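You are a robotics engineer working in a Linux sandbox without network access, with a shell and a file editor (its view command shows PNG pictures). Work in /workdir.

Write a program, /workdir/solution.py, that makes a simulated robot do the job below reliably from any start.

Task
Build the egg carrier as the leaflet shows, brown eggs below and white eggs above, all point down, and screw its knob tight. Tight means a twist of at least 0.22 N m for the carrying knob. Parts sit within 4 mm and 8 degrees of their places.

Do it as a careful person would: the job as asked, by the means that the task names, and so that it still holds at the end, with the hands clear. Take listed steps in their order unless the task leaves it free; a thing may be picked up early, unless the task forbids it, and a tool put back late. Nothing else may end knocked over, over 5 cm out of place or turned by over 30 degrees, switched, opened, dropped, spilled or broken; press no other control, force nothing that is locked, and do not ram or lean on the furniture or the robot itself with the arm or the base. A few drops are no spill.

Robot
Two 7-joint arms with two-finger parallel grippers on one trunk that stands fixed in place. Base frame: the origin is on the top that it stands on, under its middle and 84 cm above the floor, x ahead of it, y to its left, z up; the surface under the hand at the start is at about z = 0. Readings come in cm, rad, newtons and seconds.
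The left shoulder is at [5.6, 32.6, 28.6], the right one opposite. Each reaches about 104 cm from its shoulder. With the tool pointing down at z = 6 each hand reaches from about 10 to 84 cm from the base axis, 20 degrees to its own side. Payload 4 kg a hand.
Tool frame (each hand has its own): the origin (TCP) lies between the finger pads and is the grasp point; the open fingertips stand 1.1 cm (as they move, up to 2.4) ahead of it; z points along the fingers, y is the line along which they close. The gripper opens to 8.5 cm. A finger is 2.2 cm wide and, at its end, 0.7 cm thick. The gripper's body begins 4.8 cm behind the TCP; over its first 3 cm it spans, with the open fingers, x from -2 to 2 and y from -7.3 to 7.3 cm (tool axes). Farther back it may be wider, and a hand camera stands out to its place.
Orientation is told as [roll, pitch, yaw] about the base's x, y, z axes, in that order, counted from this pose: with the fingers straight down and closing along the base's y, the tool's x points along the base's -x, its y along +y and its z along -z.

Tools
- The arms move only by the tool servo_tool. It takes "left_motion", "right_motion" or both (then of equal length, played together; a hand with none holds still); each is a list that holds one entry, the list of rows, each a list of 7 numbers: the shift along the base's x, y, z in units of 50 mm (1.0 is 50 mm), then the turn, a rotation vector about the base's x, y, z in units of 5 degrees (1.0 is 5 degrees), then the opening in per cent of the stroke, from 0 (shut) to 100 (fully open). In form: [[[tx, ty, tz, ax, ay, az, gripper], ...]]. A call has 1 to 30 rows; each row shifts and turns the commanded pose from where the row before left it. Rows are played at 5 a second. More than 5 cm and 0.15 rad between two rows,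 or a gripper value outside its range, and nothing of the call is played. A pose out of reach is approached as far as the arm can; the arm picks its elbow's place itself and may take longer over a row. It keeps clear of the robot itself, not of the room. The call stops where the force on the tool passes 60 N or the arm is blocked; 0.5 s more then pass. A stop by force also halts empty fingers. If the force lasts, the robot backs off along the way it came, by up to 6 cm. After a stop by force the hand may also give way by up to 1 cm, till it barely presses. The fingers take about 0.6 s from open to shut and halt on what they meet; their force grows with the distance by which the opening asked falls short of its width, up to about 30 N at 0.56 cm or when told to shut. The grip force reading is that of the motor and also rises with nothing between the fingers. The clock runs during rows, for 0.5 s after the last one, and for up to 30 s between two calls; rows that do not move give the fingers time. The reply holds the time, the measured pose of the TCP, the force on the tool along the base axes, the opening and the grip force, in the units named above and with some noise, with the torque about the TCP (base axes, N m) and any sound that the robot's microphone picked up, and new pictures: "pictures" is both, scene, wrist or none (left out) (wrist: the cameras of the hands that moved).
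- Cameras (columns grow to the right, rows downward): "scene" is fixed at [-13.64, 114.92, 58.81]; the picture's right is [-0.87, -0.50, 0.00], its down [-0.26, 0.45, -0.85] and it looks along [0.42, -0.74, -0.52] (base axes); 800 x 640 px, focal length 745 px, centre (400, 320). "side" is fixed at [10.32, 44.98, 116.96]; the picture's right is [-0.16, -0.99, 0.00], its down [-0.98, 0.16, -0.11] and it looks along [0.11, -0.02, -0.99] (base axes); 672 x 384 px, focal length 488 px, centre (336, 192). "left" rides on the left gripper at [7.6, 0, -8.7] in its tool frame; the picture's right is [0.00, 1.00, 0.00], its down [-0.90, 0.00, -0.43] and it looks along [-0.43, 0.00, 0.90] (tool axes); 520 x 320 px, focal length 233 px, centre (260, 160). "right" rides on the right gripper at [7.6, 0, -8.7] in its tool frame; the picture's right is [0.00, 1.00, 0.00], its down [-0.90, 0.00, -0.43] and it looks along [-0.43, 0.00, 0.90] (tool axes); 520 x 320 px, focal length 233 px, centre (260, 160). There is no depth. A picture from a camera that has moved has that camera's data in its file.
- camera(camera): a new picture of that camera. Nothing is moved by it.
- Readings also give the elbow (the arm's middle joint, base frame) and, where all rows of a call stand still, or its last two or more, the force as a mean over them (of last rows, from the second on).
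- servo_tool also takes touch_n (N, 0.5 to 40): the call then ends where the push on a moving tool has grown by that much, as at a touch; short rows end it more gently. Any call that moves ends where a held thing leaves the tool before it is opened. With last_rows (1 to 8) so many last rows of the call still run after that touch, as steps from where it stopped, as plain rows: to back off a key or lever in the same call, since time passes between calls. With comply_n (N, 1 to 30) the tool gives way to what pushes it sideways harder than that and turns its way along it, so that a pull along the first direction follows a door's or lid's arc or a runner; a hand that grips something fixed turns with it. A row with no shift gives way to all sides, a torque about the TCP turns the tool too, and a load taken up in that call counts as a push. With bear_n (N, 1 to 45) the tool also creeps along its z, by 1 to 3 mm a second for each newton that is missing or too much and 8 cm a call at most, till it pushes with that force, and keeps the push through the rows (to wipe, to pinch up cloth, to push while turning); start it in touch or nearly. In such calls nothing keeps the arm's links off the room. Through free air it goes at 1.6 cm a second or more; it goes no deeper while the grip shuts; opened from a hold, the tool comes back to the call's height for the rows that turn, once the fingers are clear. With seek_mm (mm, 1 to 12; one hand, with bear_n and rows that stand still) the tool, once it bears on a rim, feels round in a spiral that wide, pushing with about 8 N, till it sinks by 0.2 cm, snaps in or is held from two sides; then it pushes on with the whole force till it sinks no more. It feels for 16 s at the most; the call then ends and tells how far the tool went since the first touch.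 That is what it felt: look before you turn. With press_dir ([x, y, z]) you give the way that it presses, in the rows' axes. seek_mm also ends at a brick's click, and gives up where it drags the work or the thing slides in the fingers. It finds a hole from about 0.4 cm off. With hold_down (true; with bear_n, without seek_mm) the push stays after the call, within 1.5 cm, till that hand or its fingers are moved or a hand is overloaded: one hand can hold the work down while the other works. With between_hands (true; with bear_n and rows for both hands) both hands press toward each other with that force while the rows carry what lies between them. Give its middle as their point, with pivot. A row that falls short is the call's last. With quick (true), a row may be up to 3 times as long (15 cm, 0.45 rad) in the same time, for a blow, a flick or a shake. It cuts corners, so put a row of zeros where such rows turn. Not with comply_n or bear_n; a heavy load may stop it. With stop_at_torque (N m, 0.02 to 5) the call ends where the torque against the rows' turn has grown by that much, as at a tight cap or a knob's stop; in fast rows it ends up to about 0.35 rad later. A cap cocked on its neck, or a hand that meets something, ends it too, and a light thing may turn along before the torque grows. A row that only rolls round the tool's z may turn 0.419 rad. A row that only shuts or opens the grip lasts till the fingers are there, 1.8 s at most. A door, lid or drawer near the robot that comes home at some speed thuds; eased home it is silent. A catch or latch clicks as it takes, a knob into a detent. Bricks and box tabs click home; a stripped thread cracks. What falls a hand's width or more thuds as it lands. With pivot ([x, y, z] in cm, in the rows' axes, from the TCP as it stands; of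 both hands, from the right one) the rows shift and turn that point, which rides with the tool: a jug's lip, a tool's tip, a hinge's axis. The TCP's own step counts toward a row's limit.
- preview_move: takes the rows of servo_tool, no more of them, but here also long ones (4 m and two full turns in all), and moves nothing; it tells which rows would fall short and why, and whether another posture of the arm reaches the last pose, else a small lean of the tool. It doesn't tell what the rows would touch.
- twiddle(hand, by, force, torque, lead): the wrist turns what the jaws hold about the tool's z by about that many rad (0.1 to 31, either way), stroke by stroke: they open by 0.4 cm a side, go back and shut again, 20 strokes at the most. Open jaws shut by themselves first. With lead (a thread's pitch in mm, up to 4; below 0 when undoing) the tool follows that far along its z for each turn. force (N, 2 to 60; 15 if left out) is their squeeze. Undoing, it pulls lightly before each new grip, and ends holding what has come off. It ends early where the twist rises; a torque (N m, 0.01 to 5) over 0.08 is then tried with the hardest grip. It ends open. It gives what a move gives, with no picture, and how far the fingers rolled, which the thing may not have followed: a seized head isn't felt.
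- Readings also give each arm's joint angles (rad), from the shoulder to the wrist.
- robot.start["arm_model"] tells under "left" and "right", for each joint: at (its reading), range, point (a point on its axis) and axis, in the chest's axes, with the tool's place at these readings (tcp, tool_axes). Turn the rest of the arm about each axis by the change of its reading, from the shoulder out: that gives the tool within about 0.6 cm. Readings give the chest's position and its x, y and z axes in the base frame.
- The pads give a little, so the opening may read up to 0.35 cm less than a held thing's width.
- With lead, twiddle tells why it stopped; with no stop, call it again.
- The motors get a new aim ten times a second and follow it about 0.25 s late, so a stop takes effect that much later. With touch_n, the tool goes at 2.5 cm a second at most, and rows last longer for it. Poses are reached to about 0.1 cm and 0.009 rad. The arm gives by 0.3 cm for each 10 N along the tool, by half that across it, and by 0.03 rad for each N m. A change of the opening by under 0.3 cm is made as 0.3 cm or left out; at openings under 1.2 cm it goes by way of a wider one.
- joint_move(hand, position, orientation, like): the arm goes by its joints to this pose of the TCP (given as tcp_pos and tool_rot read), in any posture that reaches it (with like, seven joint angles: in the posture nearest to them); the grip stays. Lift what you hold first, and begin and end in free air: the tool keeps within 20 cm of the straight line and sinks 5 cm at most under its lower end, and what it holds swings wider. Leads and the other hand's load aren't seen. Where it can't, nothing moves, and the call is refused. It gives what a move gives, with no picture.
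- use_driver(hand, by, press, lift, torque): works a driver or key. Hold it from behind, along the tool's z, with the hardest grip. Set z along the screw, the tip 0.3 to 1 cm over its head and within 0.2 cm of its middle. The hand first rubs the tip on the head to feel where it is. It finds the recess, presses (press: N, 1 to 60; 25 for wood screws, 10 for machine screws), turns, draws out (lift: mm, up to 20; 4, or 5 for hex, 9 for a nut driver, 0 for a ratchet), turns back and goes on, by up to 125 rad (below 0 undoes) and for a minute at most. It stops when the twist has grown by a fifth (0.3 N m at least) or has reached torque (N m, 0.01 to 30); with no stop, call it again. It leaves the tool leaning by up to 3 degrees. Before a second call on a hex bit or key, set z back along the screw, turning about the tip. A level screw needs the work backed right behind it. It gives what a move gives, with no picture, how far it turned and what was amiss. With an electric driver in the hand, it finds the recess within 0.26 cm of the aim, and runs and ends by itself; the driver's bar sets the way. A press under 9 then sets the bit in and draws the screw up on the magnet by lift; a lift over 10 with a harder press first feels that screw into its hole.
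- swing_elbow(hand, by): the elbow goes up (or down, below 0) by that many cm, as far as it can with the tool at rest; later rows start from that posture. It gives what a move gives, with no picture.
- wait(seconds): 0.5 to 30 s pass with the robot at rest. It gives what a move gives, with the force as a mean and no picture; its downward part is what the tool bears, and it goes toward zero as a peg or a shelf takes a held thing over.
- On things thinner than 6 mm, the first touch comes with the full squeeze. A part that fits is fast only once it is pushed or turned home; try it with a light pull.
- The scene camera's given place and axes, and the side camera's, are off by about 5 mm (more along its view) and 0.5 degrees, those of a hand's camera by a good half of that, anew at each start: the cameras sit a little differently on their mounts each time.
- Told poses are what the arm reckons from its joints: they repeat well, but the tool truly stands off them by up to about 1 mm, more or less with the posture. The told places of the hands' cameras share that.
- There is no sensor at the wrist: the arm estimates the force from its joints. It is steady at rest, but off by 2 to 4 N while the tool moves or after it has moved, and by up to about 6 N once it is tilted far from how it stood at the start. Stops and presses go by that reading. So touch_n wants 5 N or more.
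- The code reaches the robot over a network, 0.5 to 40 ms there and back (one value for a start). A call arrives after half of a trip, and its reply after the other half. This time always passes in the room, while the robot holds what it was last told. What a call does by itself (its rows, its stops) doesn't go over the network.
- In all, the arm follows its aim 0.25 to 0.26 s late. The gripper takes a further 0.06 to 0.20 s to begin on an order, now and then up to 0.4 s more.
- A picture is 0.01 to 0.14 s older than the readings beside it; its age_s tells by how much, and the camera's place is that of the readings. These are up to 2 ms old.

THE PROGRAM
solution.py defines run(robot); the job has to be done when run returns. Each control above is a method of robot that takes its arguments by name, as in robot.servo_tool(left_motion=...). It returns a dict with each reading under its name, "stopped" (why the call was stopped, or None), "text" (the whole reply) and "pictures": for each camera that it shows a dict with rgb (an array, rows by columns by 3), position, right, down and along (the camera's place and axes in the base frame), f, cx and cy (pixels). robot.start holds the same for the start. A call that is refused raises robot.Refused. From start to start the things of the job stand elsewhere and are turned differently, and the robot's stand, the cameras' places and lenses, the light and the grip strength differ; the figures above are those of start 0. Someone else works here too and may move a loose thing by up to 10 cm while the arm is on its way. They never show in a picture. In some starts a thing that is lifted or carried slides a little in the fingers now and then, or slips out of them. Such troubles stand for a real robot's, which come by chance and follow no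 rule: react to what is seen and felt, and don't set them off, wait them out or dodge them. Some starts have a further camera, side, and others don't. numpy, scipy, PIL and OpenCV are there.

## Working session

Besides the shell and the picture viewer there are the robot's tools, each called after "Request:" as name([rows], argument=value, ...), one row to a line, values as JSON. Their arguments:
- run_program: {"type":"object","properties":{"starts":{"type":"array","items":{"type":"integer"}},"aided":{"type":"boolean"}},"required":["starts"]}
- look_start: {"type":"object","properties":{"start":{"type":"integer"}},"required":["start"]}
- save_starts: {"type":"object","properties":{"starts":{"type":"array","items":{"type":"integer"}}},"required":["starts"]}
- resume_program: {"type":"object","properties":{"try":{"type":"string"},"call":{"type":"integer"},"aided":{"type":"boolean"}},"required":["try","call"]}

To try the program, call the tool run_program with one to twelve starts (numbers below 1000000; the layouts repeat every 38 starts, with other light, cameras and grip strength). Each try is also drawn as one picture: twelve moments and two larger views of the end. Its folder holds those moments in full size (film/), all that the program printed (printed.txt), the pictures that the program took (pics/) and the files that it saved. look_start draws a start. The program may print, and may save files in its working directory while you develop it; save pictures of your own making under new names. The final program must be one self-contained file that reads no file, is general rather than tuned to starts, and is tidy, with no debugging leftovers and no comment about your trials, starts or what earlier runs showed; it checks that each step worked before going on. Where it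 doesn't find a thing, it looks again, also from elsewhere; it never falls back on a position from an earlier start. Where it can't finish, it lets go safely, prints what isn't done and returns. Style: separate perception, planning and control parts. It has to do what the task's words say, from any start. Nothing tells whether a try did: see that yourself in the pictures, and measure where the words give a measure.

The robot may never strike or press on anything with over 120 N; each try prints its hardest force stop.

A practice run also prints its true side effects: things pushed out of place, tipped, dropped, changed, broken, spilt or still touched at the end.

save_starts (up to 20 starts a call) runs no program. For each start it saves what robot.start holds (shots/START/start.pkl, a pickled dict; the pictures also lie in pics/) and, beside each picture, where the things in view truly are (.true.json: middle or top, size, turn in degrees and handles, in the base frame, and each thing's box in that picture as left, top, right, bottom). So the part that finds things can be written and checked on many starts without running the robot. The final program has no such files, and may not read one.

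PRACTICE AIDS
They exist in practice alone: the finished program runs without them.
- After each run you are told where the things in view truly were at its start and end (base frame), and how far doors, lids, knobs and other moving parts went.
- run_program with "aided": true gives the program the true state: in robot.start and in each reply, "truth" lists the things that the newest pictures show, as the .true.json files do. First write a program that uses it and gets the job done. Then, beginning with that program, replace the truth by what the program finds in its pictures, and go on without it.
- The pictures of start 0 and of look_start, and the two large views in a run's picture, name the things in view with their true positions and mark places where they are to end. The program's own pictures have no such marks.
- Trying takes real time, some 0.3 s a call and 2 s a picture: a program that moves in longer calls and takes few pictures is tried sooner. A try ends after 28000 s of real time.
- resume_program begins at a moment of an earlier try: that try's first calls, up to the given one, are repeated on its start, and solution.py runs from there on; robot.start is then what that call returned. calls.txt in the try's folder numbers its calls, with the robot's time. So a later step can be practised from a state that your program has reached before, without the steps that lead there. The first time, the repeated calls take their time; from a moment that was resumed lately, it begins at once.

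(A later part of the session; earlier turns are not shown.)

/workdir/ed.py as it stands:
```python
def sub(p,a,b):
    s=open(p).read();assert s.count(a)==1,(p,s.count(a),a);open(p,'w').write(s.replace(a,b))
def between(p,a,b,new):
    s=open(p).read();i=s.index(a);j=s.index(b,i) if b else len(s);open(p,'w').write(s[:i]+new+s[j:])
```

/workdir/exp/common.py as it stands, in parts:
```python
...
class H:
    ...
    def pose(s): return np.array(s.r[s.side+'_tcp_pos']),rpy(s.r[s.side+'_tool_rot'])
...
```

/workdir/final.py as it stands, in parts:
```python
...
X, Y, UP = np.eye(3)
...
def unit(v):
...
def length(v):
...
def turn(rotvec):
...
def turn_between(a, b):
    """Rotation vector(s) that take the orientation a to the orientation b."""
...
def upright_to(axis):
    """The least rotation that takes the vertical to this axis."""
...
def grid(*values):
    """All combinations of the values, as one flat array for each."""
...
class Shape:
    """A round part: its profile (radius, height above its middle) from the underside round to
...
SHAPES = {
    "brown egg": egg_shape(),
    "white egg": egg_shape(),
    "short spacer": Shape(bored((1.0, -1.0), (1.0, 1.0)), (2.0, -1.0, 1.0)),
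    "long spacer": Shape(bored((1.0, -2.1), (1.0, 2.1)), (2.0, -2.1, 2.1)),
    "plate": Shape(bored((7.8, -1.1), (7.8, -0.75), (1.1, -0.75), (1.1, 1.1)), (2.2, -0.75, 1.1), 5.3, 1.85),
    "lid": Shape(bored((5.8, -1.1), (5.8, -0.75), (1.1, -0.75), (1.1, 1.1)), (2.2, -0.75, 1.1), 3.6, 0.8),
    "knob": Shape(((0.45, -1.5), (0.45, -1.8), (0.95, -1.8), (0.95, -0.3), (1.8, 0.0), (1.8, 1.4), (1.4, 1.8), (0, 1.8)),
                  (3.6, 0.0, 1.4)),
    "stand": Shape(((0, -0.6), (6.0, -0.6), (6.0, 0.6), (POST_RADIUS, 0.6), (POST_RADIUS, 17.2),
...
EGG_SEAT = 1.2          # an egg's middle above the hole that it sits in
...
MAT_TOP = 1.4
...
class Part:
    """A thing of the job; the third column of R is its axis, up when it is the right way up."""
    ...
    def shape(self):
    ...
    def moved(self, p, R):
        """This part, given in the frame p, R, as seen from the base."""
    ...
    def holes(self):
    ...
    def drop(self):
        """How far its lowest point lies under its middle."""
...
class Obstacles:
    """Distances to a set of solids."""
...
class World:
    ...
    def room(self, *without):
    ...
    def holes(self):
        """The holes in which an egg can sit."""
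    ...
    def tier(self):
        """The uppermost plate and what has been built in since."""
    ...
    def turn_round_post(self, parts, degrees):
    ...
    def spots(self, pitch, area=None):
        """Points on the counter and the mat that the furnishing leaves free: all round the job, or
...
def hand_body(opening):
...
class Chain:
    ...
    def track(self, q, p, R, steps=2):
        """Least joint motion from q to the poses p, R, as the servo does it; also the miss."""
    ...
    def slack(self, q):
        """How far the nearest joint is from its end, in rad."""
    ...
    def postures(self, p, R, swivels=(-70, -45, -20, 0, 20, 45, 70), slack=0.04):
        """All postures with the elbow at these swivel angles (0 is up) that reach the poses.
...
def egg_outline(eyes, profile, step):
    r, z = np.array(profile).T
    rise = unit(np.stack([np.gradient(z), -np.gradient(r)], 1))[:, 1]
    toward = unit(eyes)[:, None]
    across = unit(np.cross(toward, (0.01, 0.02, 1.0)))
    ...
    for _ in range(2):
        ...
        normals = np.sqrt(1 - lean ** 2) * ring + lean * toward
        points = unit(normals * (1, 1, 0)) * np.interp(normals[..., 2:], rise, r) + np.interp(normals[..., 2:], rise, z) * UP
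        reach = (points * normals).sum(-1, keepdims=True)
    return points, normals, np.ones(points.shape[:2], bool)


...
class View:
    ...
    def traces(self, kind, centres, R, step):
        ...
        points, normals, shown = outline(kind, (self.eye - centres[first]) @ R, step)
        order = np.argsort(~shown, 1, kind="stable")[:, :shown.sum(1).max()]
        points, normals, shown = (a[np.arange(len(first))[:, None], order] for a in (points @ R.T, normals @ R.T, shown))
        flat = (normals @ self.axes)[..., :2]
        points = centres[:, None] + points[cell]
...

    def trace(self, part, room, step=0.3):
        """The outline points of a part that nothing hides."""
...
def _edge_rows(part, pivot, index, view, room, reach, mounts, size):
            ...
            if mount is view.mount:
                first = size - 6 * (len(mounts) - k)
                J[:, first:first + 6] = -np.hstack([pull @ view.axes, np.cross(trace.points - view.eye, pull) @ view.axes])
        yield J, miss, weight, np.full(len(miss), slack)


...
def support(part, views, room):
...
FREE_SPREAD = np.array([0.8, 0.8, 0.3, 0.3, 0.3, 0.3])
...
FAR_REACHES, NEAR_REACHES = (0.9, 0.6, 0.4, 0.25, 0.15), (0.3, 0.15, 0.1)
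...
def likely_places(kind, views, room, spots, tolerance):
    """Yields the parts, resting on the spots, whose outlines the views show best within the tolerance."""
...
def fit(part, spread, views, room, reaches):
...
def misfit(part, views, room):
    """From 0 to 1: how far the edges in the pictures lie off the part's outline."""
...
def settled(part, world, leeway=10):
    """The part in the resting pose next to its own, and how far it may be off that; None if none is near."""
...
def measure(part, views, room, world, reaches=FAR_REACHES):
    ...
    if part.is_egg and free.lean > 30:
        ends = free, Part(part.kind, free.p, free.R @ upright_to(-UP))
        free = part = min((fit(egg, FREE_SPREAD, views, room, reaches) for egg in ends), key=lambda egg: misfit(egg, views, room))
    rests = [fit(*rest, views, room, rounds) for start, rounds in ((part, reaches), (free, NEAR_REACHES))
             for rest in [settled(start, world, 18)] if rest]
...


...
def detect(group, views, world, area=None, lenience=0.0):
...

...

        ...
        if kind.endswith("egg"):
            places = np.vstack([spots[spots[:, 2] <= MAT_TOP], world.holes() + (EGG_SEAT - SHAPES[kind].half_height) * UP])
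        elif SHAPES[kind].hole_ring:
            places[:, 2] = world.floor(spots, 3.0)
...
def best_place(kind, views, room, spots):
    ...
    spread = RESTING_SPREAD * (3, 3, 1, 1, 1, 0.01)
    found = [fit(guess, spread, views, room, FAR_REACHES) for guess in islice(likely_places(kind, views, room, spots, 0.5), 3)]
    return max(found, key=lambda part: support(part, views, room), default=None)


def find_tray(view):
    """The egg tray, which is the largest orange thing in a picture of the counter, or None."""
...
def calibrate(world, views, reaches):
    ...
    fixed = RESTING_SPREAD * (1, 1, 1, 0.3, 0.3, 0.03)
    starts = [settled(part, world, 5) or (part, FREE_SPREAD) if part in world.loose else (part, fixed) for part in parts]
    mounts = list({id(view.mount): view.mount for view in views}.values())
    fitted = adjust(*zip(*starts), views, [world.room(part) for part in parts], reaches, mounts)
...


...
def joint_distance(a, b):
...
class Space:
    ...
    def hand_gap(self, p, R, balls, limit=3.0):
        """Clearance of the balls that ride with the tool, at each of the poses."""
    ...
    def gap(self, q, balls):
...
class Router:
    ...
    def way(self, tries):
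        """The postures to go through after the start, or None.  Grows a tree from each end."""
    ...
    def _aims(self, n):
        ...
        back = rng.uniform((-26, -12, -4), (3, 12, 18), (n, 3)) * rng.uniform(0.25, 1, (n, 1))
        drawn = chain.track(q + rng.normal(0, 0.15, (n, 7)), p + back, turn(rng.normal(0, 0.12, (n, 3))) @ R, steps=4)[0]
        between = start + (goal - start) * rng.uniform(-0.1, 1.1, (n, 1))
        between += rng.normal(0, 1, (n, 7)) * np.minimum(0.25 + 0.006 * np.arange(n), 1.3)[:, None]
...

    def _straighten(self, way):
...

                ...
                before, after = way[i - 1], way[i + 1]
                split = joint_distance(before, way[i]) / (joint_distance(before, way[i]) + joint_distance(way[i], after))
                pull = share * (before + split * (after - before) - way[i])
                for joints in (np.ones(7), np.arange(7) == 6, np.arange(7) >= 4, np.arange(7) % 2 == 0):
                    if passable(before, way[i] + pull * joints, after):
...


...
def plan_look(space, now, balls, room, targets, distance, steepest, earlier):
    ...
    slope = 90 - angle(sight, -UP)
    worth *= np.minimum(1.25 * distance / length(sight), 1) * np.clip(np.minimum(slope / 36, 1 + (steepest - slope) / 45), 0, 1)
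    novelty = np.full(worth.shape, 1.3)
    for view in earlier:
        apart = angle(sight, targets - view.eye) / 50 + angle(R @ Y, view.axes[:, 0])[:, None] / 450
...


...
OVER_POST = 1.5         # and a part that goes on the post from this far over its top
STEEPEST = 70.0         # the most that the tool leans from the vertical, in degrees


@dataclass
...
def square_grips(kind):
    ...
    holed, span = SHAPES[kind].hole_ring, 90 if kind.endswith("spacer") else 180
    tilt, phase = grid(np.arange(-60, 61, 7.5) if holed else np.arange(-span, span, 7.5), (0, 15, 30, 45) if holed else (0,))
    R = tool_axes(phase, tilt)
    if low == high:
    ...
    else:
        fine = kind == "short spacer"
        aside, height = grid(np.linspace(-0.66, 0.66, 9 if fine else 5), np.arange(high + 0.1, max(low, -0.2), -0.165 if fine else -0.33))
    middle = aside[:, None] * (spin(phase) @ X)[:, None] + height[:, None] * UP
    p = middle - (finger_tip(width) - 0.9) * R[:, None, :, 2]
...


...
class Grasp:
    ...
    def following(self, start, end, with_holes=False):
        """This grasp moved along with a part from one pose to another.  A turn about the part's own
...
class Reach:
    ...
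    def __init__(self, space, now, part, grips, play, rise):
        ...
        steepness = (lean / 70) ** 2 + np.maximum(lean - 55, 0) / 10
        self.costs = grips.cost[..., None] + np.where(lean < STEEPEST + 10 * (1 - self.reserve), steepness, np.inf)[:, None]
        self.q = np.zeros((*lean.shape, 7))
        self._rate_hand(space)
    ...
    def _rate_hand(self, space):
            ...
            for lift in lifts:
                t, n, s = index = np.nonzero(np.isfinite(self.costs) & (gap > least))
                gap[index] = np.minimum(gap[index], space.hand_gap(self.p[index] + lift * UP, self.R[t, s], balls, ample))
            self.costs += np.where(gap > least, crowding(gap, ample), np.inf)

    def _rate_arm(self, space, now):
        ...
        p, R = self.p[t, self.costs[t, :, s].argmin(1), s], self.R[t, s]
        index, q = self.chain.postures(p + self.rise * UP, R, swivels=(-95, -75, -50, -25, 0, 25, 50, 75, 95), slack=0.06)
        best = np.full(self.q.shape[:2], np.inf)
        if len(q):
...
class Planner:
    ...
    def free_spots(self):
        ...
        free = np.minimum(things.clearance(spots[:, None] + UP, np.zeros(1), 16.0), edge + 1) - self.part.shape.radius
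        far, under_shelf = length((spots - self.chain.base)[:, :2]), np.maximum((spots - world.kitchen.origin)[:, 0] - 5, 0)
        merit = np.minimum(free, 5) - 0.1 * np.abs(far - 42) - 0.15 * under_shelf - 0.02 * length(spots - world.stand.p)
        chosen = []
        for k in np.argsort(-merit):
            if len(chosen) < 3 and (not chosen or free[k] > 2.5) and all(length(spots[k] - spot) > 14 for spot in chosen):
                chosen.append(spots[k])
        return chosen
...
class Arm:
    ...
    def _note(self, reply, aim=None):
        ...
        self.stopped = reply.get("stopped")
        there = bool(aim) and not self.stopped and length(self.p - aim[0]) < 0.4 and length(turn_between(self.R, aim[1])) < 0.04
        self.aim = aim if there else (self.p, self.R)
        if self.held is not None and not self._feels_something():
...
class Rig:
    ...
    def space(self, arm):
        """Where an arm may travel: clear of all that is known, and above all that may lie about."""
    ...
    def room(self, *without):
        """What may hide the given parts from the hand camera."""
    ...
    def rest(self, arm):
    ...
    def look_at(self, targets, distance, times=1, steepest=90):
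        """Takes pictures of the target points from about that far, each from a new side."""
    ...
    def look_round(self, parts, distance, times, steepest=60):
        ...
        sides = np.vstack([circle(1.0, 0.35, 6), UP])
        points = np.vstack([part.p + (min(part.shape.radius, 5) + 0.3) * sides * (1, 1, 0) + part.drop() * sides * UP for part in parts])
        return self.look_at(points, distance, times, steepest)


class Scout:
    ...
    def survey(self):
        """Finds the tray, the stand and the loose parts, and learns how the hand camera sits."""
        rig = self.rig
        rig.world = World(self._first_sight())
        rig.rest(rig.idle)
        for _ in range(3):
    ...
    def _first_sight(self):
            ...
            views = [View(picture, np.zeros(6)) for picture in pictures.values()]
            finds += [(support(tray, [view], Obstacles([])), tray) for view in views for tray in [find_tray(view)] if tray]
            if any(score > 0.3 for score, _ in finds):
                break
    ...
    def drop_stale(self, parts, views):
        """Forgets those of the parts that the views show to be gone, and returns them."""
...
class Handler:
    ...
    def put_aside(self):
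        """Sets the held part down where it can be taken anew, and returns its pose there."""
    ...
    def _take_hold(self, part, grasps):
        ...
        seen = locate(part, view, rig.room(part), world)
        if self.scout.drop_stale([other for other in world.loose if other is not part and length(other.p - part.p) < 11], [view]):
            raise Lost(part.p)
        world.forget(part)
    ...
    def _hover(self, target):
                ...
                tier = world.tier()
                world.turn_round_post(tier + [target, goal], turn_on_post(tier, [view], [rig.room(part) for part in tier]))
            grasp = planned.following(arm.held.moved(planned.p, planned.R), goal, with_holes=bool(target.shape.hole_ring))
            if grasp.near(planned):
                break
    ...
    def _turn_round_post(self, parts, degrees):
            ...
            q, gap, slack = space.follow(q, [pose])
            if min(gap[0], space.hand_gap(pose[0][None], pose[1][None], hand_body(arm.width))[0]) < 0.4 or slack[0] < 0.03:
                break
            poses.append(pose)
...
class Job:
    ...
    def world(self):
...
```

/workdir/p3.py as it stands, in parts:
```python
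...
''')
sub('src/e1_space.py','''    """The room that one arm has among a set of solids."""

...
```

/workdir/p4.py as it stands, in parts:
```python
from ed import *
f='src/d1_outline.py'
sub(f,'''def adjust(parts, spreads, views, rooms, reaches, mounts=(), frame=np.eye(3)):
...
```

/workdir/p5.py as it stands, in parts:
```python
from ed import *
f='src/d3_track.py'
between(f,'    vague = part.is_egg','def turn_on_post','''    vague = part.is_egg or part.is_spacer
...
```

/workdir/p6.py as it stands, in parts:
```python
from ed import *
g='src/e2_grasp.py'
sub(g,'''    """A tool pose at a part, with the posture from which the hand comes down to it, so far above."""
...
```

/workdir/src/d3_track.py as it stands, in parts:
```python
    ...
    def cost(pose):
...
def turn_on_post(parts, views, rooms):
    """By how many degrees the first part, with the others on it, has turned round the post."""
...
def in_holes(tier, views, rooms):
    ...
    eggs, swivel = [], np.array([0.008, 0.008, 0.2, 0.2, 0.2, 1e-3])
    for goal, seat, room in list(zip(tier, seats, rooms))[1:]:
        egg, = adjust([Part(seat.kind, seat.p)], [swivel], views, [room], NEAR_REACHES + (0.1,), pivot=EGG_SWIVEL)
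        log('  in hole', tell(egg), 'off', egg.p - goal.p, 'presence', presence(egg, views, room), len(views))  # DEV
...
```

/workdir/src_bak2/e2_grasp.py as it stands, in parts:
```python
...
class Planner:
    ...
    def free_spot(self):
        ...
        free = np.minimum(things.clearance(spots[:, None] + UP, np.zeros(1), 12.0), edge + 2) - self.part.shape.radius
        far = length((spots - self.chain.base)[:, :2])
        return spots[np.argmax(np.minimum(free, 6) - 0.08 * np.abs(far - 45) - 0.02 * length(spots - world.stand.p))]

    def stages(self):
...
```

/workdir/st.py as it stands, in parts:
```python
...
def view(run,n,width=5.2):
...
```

```bash
cd /workdir && cat > p7.py <<'EOF'
from ed import *
S=lambda f,a,b: sub('src/'+f+'.py',a,b)
S('b_parts','''    "knob": Shape(((0.45, -1.5), (0.45, -1.8), (0.95, -1.8), (0.95, -0.3), (1.8, 0.0), (1.8, 1.4), (1.4, 1.8), (0, 1.8)),
                  (3.6, 0.0, 1.4)),''','''    "knob": Shape(((0.45, -1.5), (0.45, -1.8), (0.95, -1.8), (0.95, -0.3), (1.8, 0.0), (1.8, 1.4), (1.4, 1.8),
                   (0, 1.8)), (3.6, 0.0, 1.4)),''')
S('d1_outline','''        points = unit(normals * (1, 1, 0)) * np.interp(normals[..., 2:], rise, r) + np.interp(normals[..., 2:], rise, z) * UP
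''','''        radius, height = (np.interp(normals[..., 2:], rise, values) for values in (r, z))
        points = radius * unit(normals * (1, 1, 0)) + height * UP
''')
S('d1_outline','''        order = np.argsort(~shown, 1, kind="stable")[:, :shown.sum(1).max()]
        points, normals, shown = (a[np.arange(len(first))[:, None], order] for a in (points @ R.T, normals @ R.T, shown))
''','''        order = np.arange(len(first))[:, None], np.argsort(~shown, 1, kind="stable")[:, :shown.sum(1).max()]
        points, normals, shown = points[order] @ R.T, normals[order] @ R.T, shown[order]
''')
S('d1_outline','''                first = size - 6 * (len(mounts) - k)
                J[:, first:first + 6] = -np.hstack([pull @ view.axes, np.cross(trace.points - view.eye, pull) @ view.axes])
''','''                first, lever = size - 6 * (len(mounts) - k), np.cross(trace.points - view.eye, pull)
                J[:, first:first + 6] = -np.hstack([pull @ view.axes, lever @ view.axes])
''')
S('d2_find','''        ends = free, Part(part.kind, free.p, free.R @ upright_to(-UP))
        free = part = min((fit(egg, FREE_SPREAD, views, room, reaches) for egg in ends), key=lambda egg: misfit(egg, views, room))
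''','''        ends = [fit(replace(free, R=R), FREE_SPREAD, views, room, reaches) for R in (free.R, free.R @ upright_to(-UP))]
        free = part = min(ends, key=lambda egg: misfit(egg, views, room))
''')
S('d2_find','''            places = np.vstack([spots[spots[:, 2] <= MAT_TOP], world.holes() + (EGG_SEAT - SHAPES[kind].half_height) * UP])
''','''            seats = world.holes() + (EGG_SEAT - SHAPES[kind].half_height) * UP
            places = np.vstack([spots[spots[:, 2] <= MAT_TOP], seats])
''')
S('d2_find','''    found = [fit(guess, spread, views, room, FAR_REACHES) for guess in islice(likely_places(kind, views, room, spots, 0.5), 3)]
''','''    guesses = islice(likely_places(kind, views, room, spots, 0.5), 3)
    found = [fit(guess, spread, views, room, FAR_REACHES) for guess in guesses]
''')
S('d2_find','''    starts = [settled(part, world, 5) or (part, FREE_SPREAD) if part in world.loose else (part, fixed) for part in parts]
''','''    starts = [(settled(part, world, 5) or (part, FREE_SPREAD)) if part in world.loose else (part, fixed)
              for part in parts]
''')
S('d3_track','''    for goal, seat, room in list(zip(tier, seats, rooms))[1:]:
''','''    for seat, room in zip(seats[1:], rooms[1:]):
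        goal = tier[1 + len(eggs)]  # DEV
''')
S('e1_space','''        drawn = chain.track(q + rng.normal(0, 0.15, (n, 7)), p + back, turn(rng.normal(0, 0.12, (n, 3))) @ R, steps=4)[0]
''','''        q = q + rng.normal(0, 0.15, (n, 7))
        drawn, _ = chain.track(q, p + back, turn(rng.normal(0, 0.12, (n, 3))) @ R, steps=4)
''')
S('e1_space','''                split = joint_distance(before, way[i]) / (joint_distance(before, way[i]) + joint_distance(way[i], after))
                pull = share * (before + split * (after - before) - way[i])
''','''                behind, ahead = joint_distance(before, way[i]), joint_distance(way[i], after)
                pull = share * (before + behind / (behind + ahead) * (after - before) - way[i])
''')
S('e1_space','''    worth *= np.minimum(1.25 * distance / length(sight), 1) * np.clip(np.minimum(slope / 36, 1 + (steepest - slope) / 45), 0, 1)
''','''    worth *= np.minimum(1.25 * distance / length(sight), 1)
    worth *= np.clip(np.minimum(slope / 36, 1 + (steepest - slope) / 45), 0, 1)
''')
S('e2_grasp','''    tilt, phase = grid(np.arange(-60, 61, 7.5) if holed else np.arange(-span, span, 7.5), (0, 15, 30, 45) if holed else (0,))
''','''    tilt, phase = grid(np.arange(-60, 61, 7.5), (0, 15, 30, 45)) if holed else grid(np.arange(-span, span, 7.5), (0,))
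''')
S('e2_grasp','''        fine = kind == "short spacer"
        aside, height = grid(np.linspace(-0.66, 0.66, 9 if fine else 5), np.arange(high + 0.1, max(low, -0.2), -0.165 if fine else -0.33))
''','''        pitch = 0.165 if kind == "short spacer" else 0.33
        aside, height = grid(np.arange(-0.66, 0.67, pitch), np.arange(high + 0.1, max(low, -0.2), -pitch))
''')
S('e2_grasp','''        self.costs = grips.cost[..., None] + np.where(lean < STEEPEST + 10 * (1 - self.reserve), steepness, np.inf)[:, None]
''','''        steepness[lean >= STEEPEST + 10 * (1 - self.reserve)] = np.inf
        self.costs = grips.cost[..., None] + steepness[:, None]
''')
S('e2_grasp','''                t, n, s = index = np.nonzero(np.isfinite(self.costs) & (gap > least))
                gap[index] = np.minimum(gap[index], space.hand_gap(self.p[index] + lift * UP, self.R[t, s], balls, ample))
''','''                t, _, s = index = np.nonzero(np.isfinite(self.costs) & (gap > least))
                there = space.hand_gap(self.p[index] + lift * UP, self.R[t, s], balls, ample)
                gap[index] = np.minimum(gap[index], there)
''')
S('e2_grasp','''        index, q = self.chain.postures(p + self.rise * UP, R, swivels=(-95, -75, -50, -25, 0, 25, 50, 75, 95), slack=0.06)
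''','''        index, q = self.chain.postures(p + self.rise * UP, R, GRASP_SWIVELS, slack=0.06)
''')
S('e2_grasp','''STEEPEST = 70.0         # the most that the tool leans from the vertical, in degrees
''','''STEEPEST = 70.0         # the most that the tool leans from the vertical, in degrees
GRASP_SWIVELS = (-95, -75, -50, -25, 0, 25, 50, 75, 95)
''')
S('e2_grasp','''        far, under_shelf = length((spots - self.chain.base)[:, :2]), np.maximum((spots - world.kitchen.origin)[:, 0] - 5, 0)
''','''        far = length((spots - self.chain.base)[:, :2])
        under_shelf = np.maximum((spots - world.kitchen.origin)[:, 0] - 5, 0)
''')
S('e2_grasp','''            if len(chosen) < 3 and (not chosen or free[k] > 2.5) and all(length(spots[k] - spot) > 14 for spot in chosen):
''','''            if not chosen or (len(chosen) < 3 and free[k] > 2.5 and length(spots[k] - chosen).min() > 14):
''')
S('f_arm','''        there = bool(aim) and not self.stopped and length(self.p - aim[0]) < 0.4 and length(turn_between(self.R, aim[1])) < 0.04
''','''        there = (bool(aim) and not self.stopped and length(self.p - aim[0]) < 0.4
                 and length(turn_between(self.R, aim[1])) < 0.04)
''')
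S('g_rig','''        points = np.vstack([part.p + (min(part.shape.radius, 5) + 0.3) * sides * (1, 1, 0) + part.drop() * sides * UP for part in parts])
        return self.look_at(points, distance, times, steepest)
''','''        points = [part.p + sides * ((min(part.shape.radius, 5) + 0.3) * (X + Y) + part.drop() * UP) for part in parts]
        return self.look_at(np.vstack(points), distance, times, steepest)
''')
S('g_rig','''            finds += [(support(tray, [view], Obstacles([])), tray) for view in views for tray in [find_tray(view)] if tray]
''','''            trays = zip(map(find_tray, views), views)
            finds += [(support(tray, [view], Obstacles([])), tray) for tray, view in trays if tray]
''')
S('h_hand','''        if self.scout.drop_stale([other for other in world.loose if other is not part and length(other.p - part.p) < 11], [view]):
''','''        neighbours = [other for other in world.loose if other is not part and length(other.p - part.p) < 11]
        if self.scout.drop_stale(neighbours, [view]):
''')
S('h_hand','''                world.turn_round_post(tier + [target, goal], turn_on_post(tier, [view], [rig.room(part) for part in tier]))
            grasp = planned.following(arm.held.moved(planned.p, planned.R), goal, with_holes=bool(target.shape.hole_ring))
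''','''                turned = turn_on_post(tier, [view], [rig.room(part) for part in tier])
                world.turn_round_post(tier + [target, goal], turned)
            grasp = planned.following(arm.held.moved(planned.p, planned.R), goal, bool(target.shape.hole_ring))
''')
S('h_hand','''            if min(gap[0], space.hand_gap(pose[0][None], pose[1][None], hand_body(arm.width))[0]) < 0.4 or slack[0] < 0.03:
''','''            gap = np.minimum(gap, space.hand_gap(pose[0][None], pose[1][None], hand_body(arm.width)))
            if gap[0] < 0.4 or slack[0] < 0.03:
''')
S('i_job','''        rig = self.rig
        for step in (self.handler.withdraw, lambda: rig.arm.held and self.handler.put_aside(), lambda: rig.rest(rig.arm)):
''','''        rig, handler = self.rig, self.handler
        for step in (handler.withdraw, lambda: rig.arm.held and handler.put_aside(), lambda: rig.rest(rig.arm)):
''')
EOF
python p7.py && ./mk.sh src/*.py && python lint.py && python t42.py | head -6 && python t40.py 2>&1 | tail -5; cat mk.sh src/a_log.py
```

```text
unused []
undefined []
  local unused adjust {'mount'}
2419 lines; over 120: 0 max 120
False start feasible 7 4.31590016943273
4 [32.1  15.28  3.2 ] 89.99999999999999 15.528456687927246
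  lean 53.0 z [ 0.65 -0.45 -0.61] p [ 40.37 -15.69   2.47]
  lean 60.0 z [ 0.71 -0.49 -0.5 ] p [ 40.29 -15.63   2.32]
  lean 45.0 z [ 0.58 -0.4  -0.71] p [ 40.47 -15.75   2.61]
  lean 38.0 z [ 0.5  -0.35 -0.79] p [ 40.58 -15.83   2.74]
Traceback (most recent call last):
  File "/workdir/t40.py", line 14, in <module>
    B=A[A[:,3]==wh];e=B[:,1]-B[:,0];print(len(B),e.mean(),e.std(),e.min(),e.max(),np.percentile(B[:,2],[50,90,100]))
        ~^^^^^
IndexError: too many indices for array: array is 1-dimensional, but 2 were indexed
#!/bin/bash
# usage: mk.sh files... -> solution.py
out=/workdir/solution.py; : > $out
first=1
for f in "$@"; do [ $first = 1 ] || printf '\n\n' >> $out; first=0; cat $f >> $out; done
python -m py_compile $out
import time  # DEV
np.set_printoptions(precision=2, suppress=True, linewidth=200)  # DEV
CLOCK, TRUTH = [0.0, 0, 0], []  # DEV
def log(*a): print(f'[{CLOCK[1]} p{CLOCK[2]} t{CLOCK[0]:.0f} c{time.process_time():.0f}]', *[round(float(x), 2) if isinstance(x, (float, np.floating)) else x for x in a], file=open('log.txt', 'a'))  # DEV
def tell(part):  # DEV
    near = [t for t in TRUTH if part.kind.split()[-1] in t['name'] and length(part.p - t['centre']) < 3]  # DEV
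    t = min(near, key=lambda t: length(part.p - t['centre']), default=None)  # DEV
    yaw = f" yaw {np.degrees(np.arctan2(part.R[1, 0], part.R[0, 0])) % 60:.1f}" if part.shape.hole_ring else ''  # DEV
    return f"{part.kind} {part.p} lean {part.lean:.1f}{yaw}" + (f" (err {part.p - t['centre']} true {t['tilt']}" + (f" yaw {t['yaw'] % 60:.1f})" if yaw else ')') if t else '')  # DEV
import json  # DEV
RESUME = None  # DEV
def checkpoint(job):  # DEV
    w, rig, dump = job.world, job.rig, lambda ps: [(p.kind, p.p.tolist(), p.R.tolist()) for p in ps]  # DEV
    readings = {f'{a.side}_{k}': v for a in (rig.arm, rig.idle) for k, v in (('joint angles', a.q.tolist()), ('tcp_pos', a.p.tolist()), ('gripper_width', a.width), ('torque', [0, 0, 0]), ('tool_rot', Rotation.from_matrix(a.R @ TOOL_DOWN).as_euler('xyz').tolist()))}  # DEV
    print(json.dumps(dict(call=CLOCK[1], fixed=dump([w.tray, w.stand]), loose=dump(w.loose), built=dump(w.built), mount=rig.arm.mount.tolist(), arm_model=rig.robot.start['arm_model'], chest=rig.robot.start['chest position'], readings=dict(readings, time_s=CLOCK[0])), default=lambda a: a.tolist()), file=open('states.txt', 'a'))  # DEV
def restore(job):  # DEV
    load = lambda key: [Part(k, np.array(p), np.array(R)) for k, p, R in RESUME[key]]  # DEV
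    job.rig.world = w = World(load('fixed')[0]); w.stand, w.loose, w.built = load('fixed')[1], load('loose'), load('built')  # DEV
    job.rig.arm.mount[:] = RESUME['mount']; CLOCK[1] = RESUME['call']; RESUME['step'] = 0  # DEV
def resumed_past(job, kind):  # DEV
    RESUME['step'] += 6 if kind.endswith('egg') else 1  # DEV
    return RESUME['step'] <= len(RESUME['built'])  # DEV
PRESS = ['']  # DEV
def extras(reply):  # DEV
    lines = [l for l in reply.get('text', '').split('\n') if l and not l.startswith(('left', 'right', 'time_s', 'chest', 'stopped', 'stops so', 'fingers rolled', 'strokes'))]  # DEV
    press = [l for l in lines if l.startswith('hardest')]  # DEV
    if press and press[0] != PRESS[0]: PRESS[0] = press[0]; log('  !!PRESS', press[0])  # DEV
    if [l for l in lines if l not in press]: log('  !!TEXT', ' '.join(l for l in lines if l not in press)[:200])  # DEV
```

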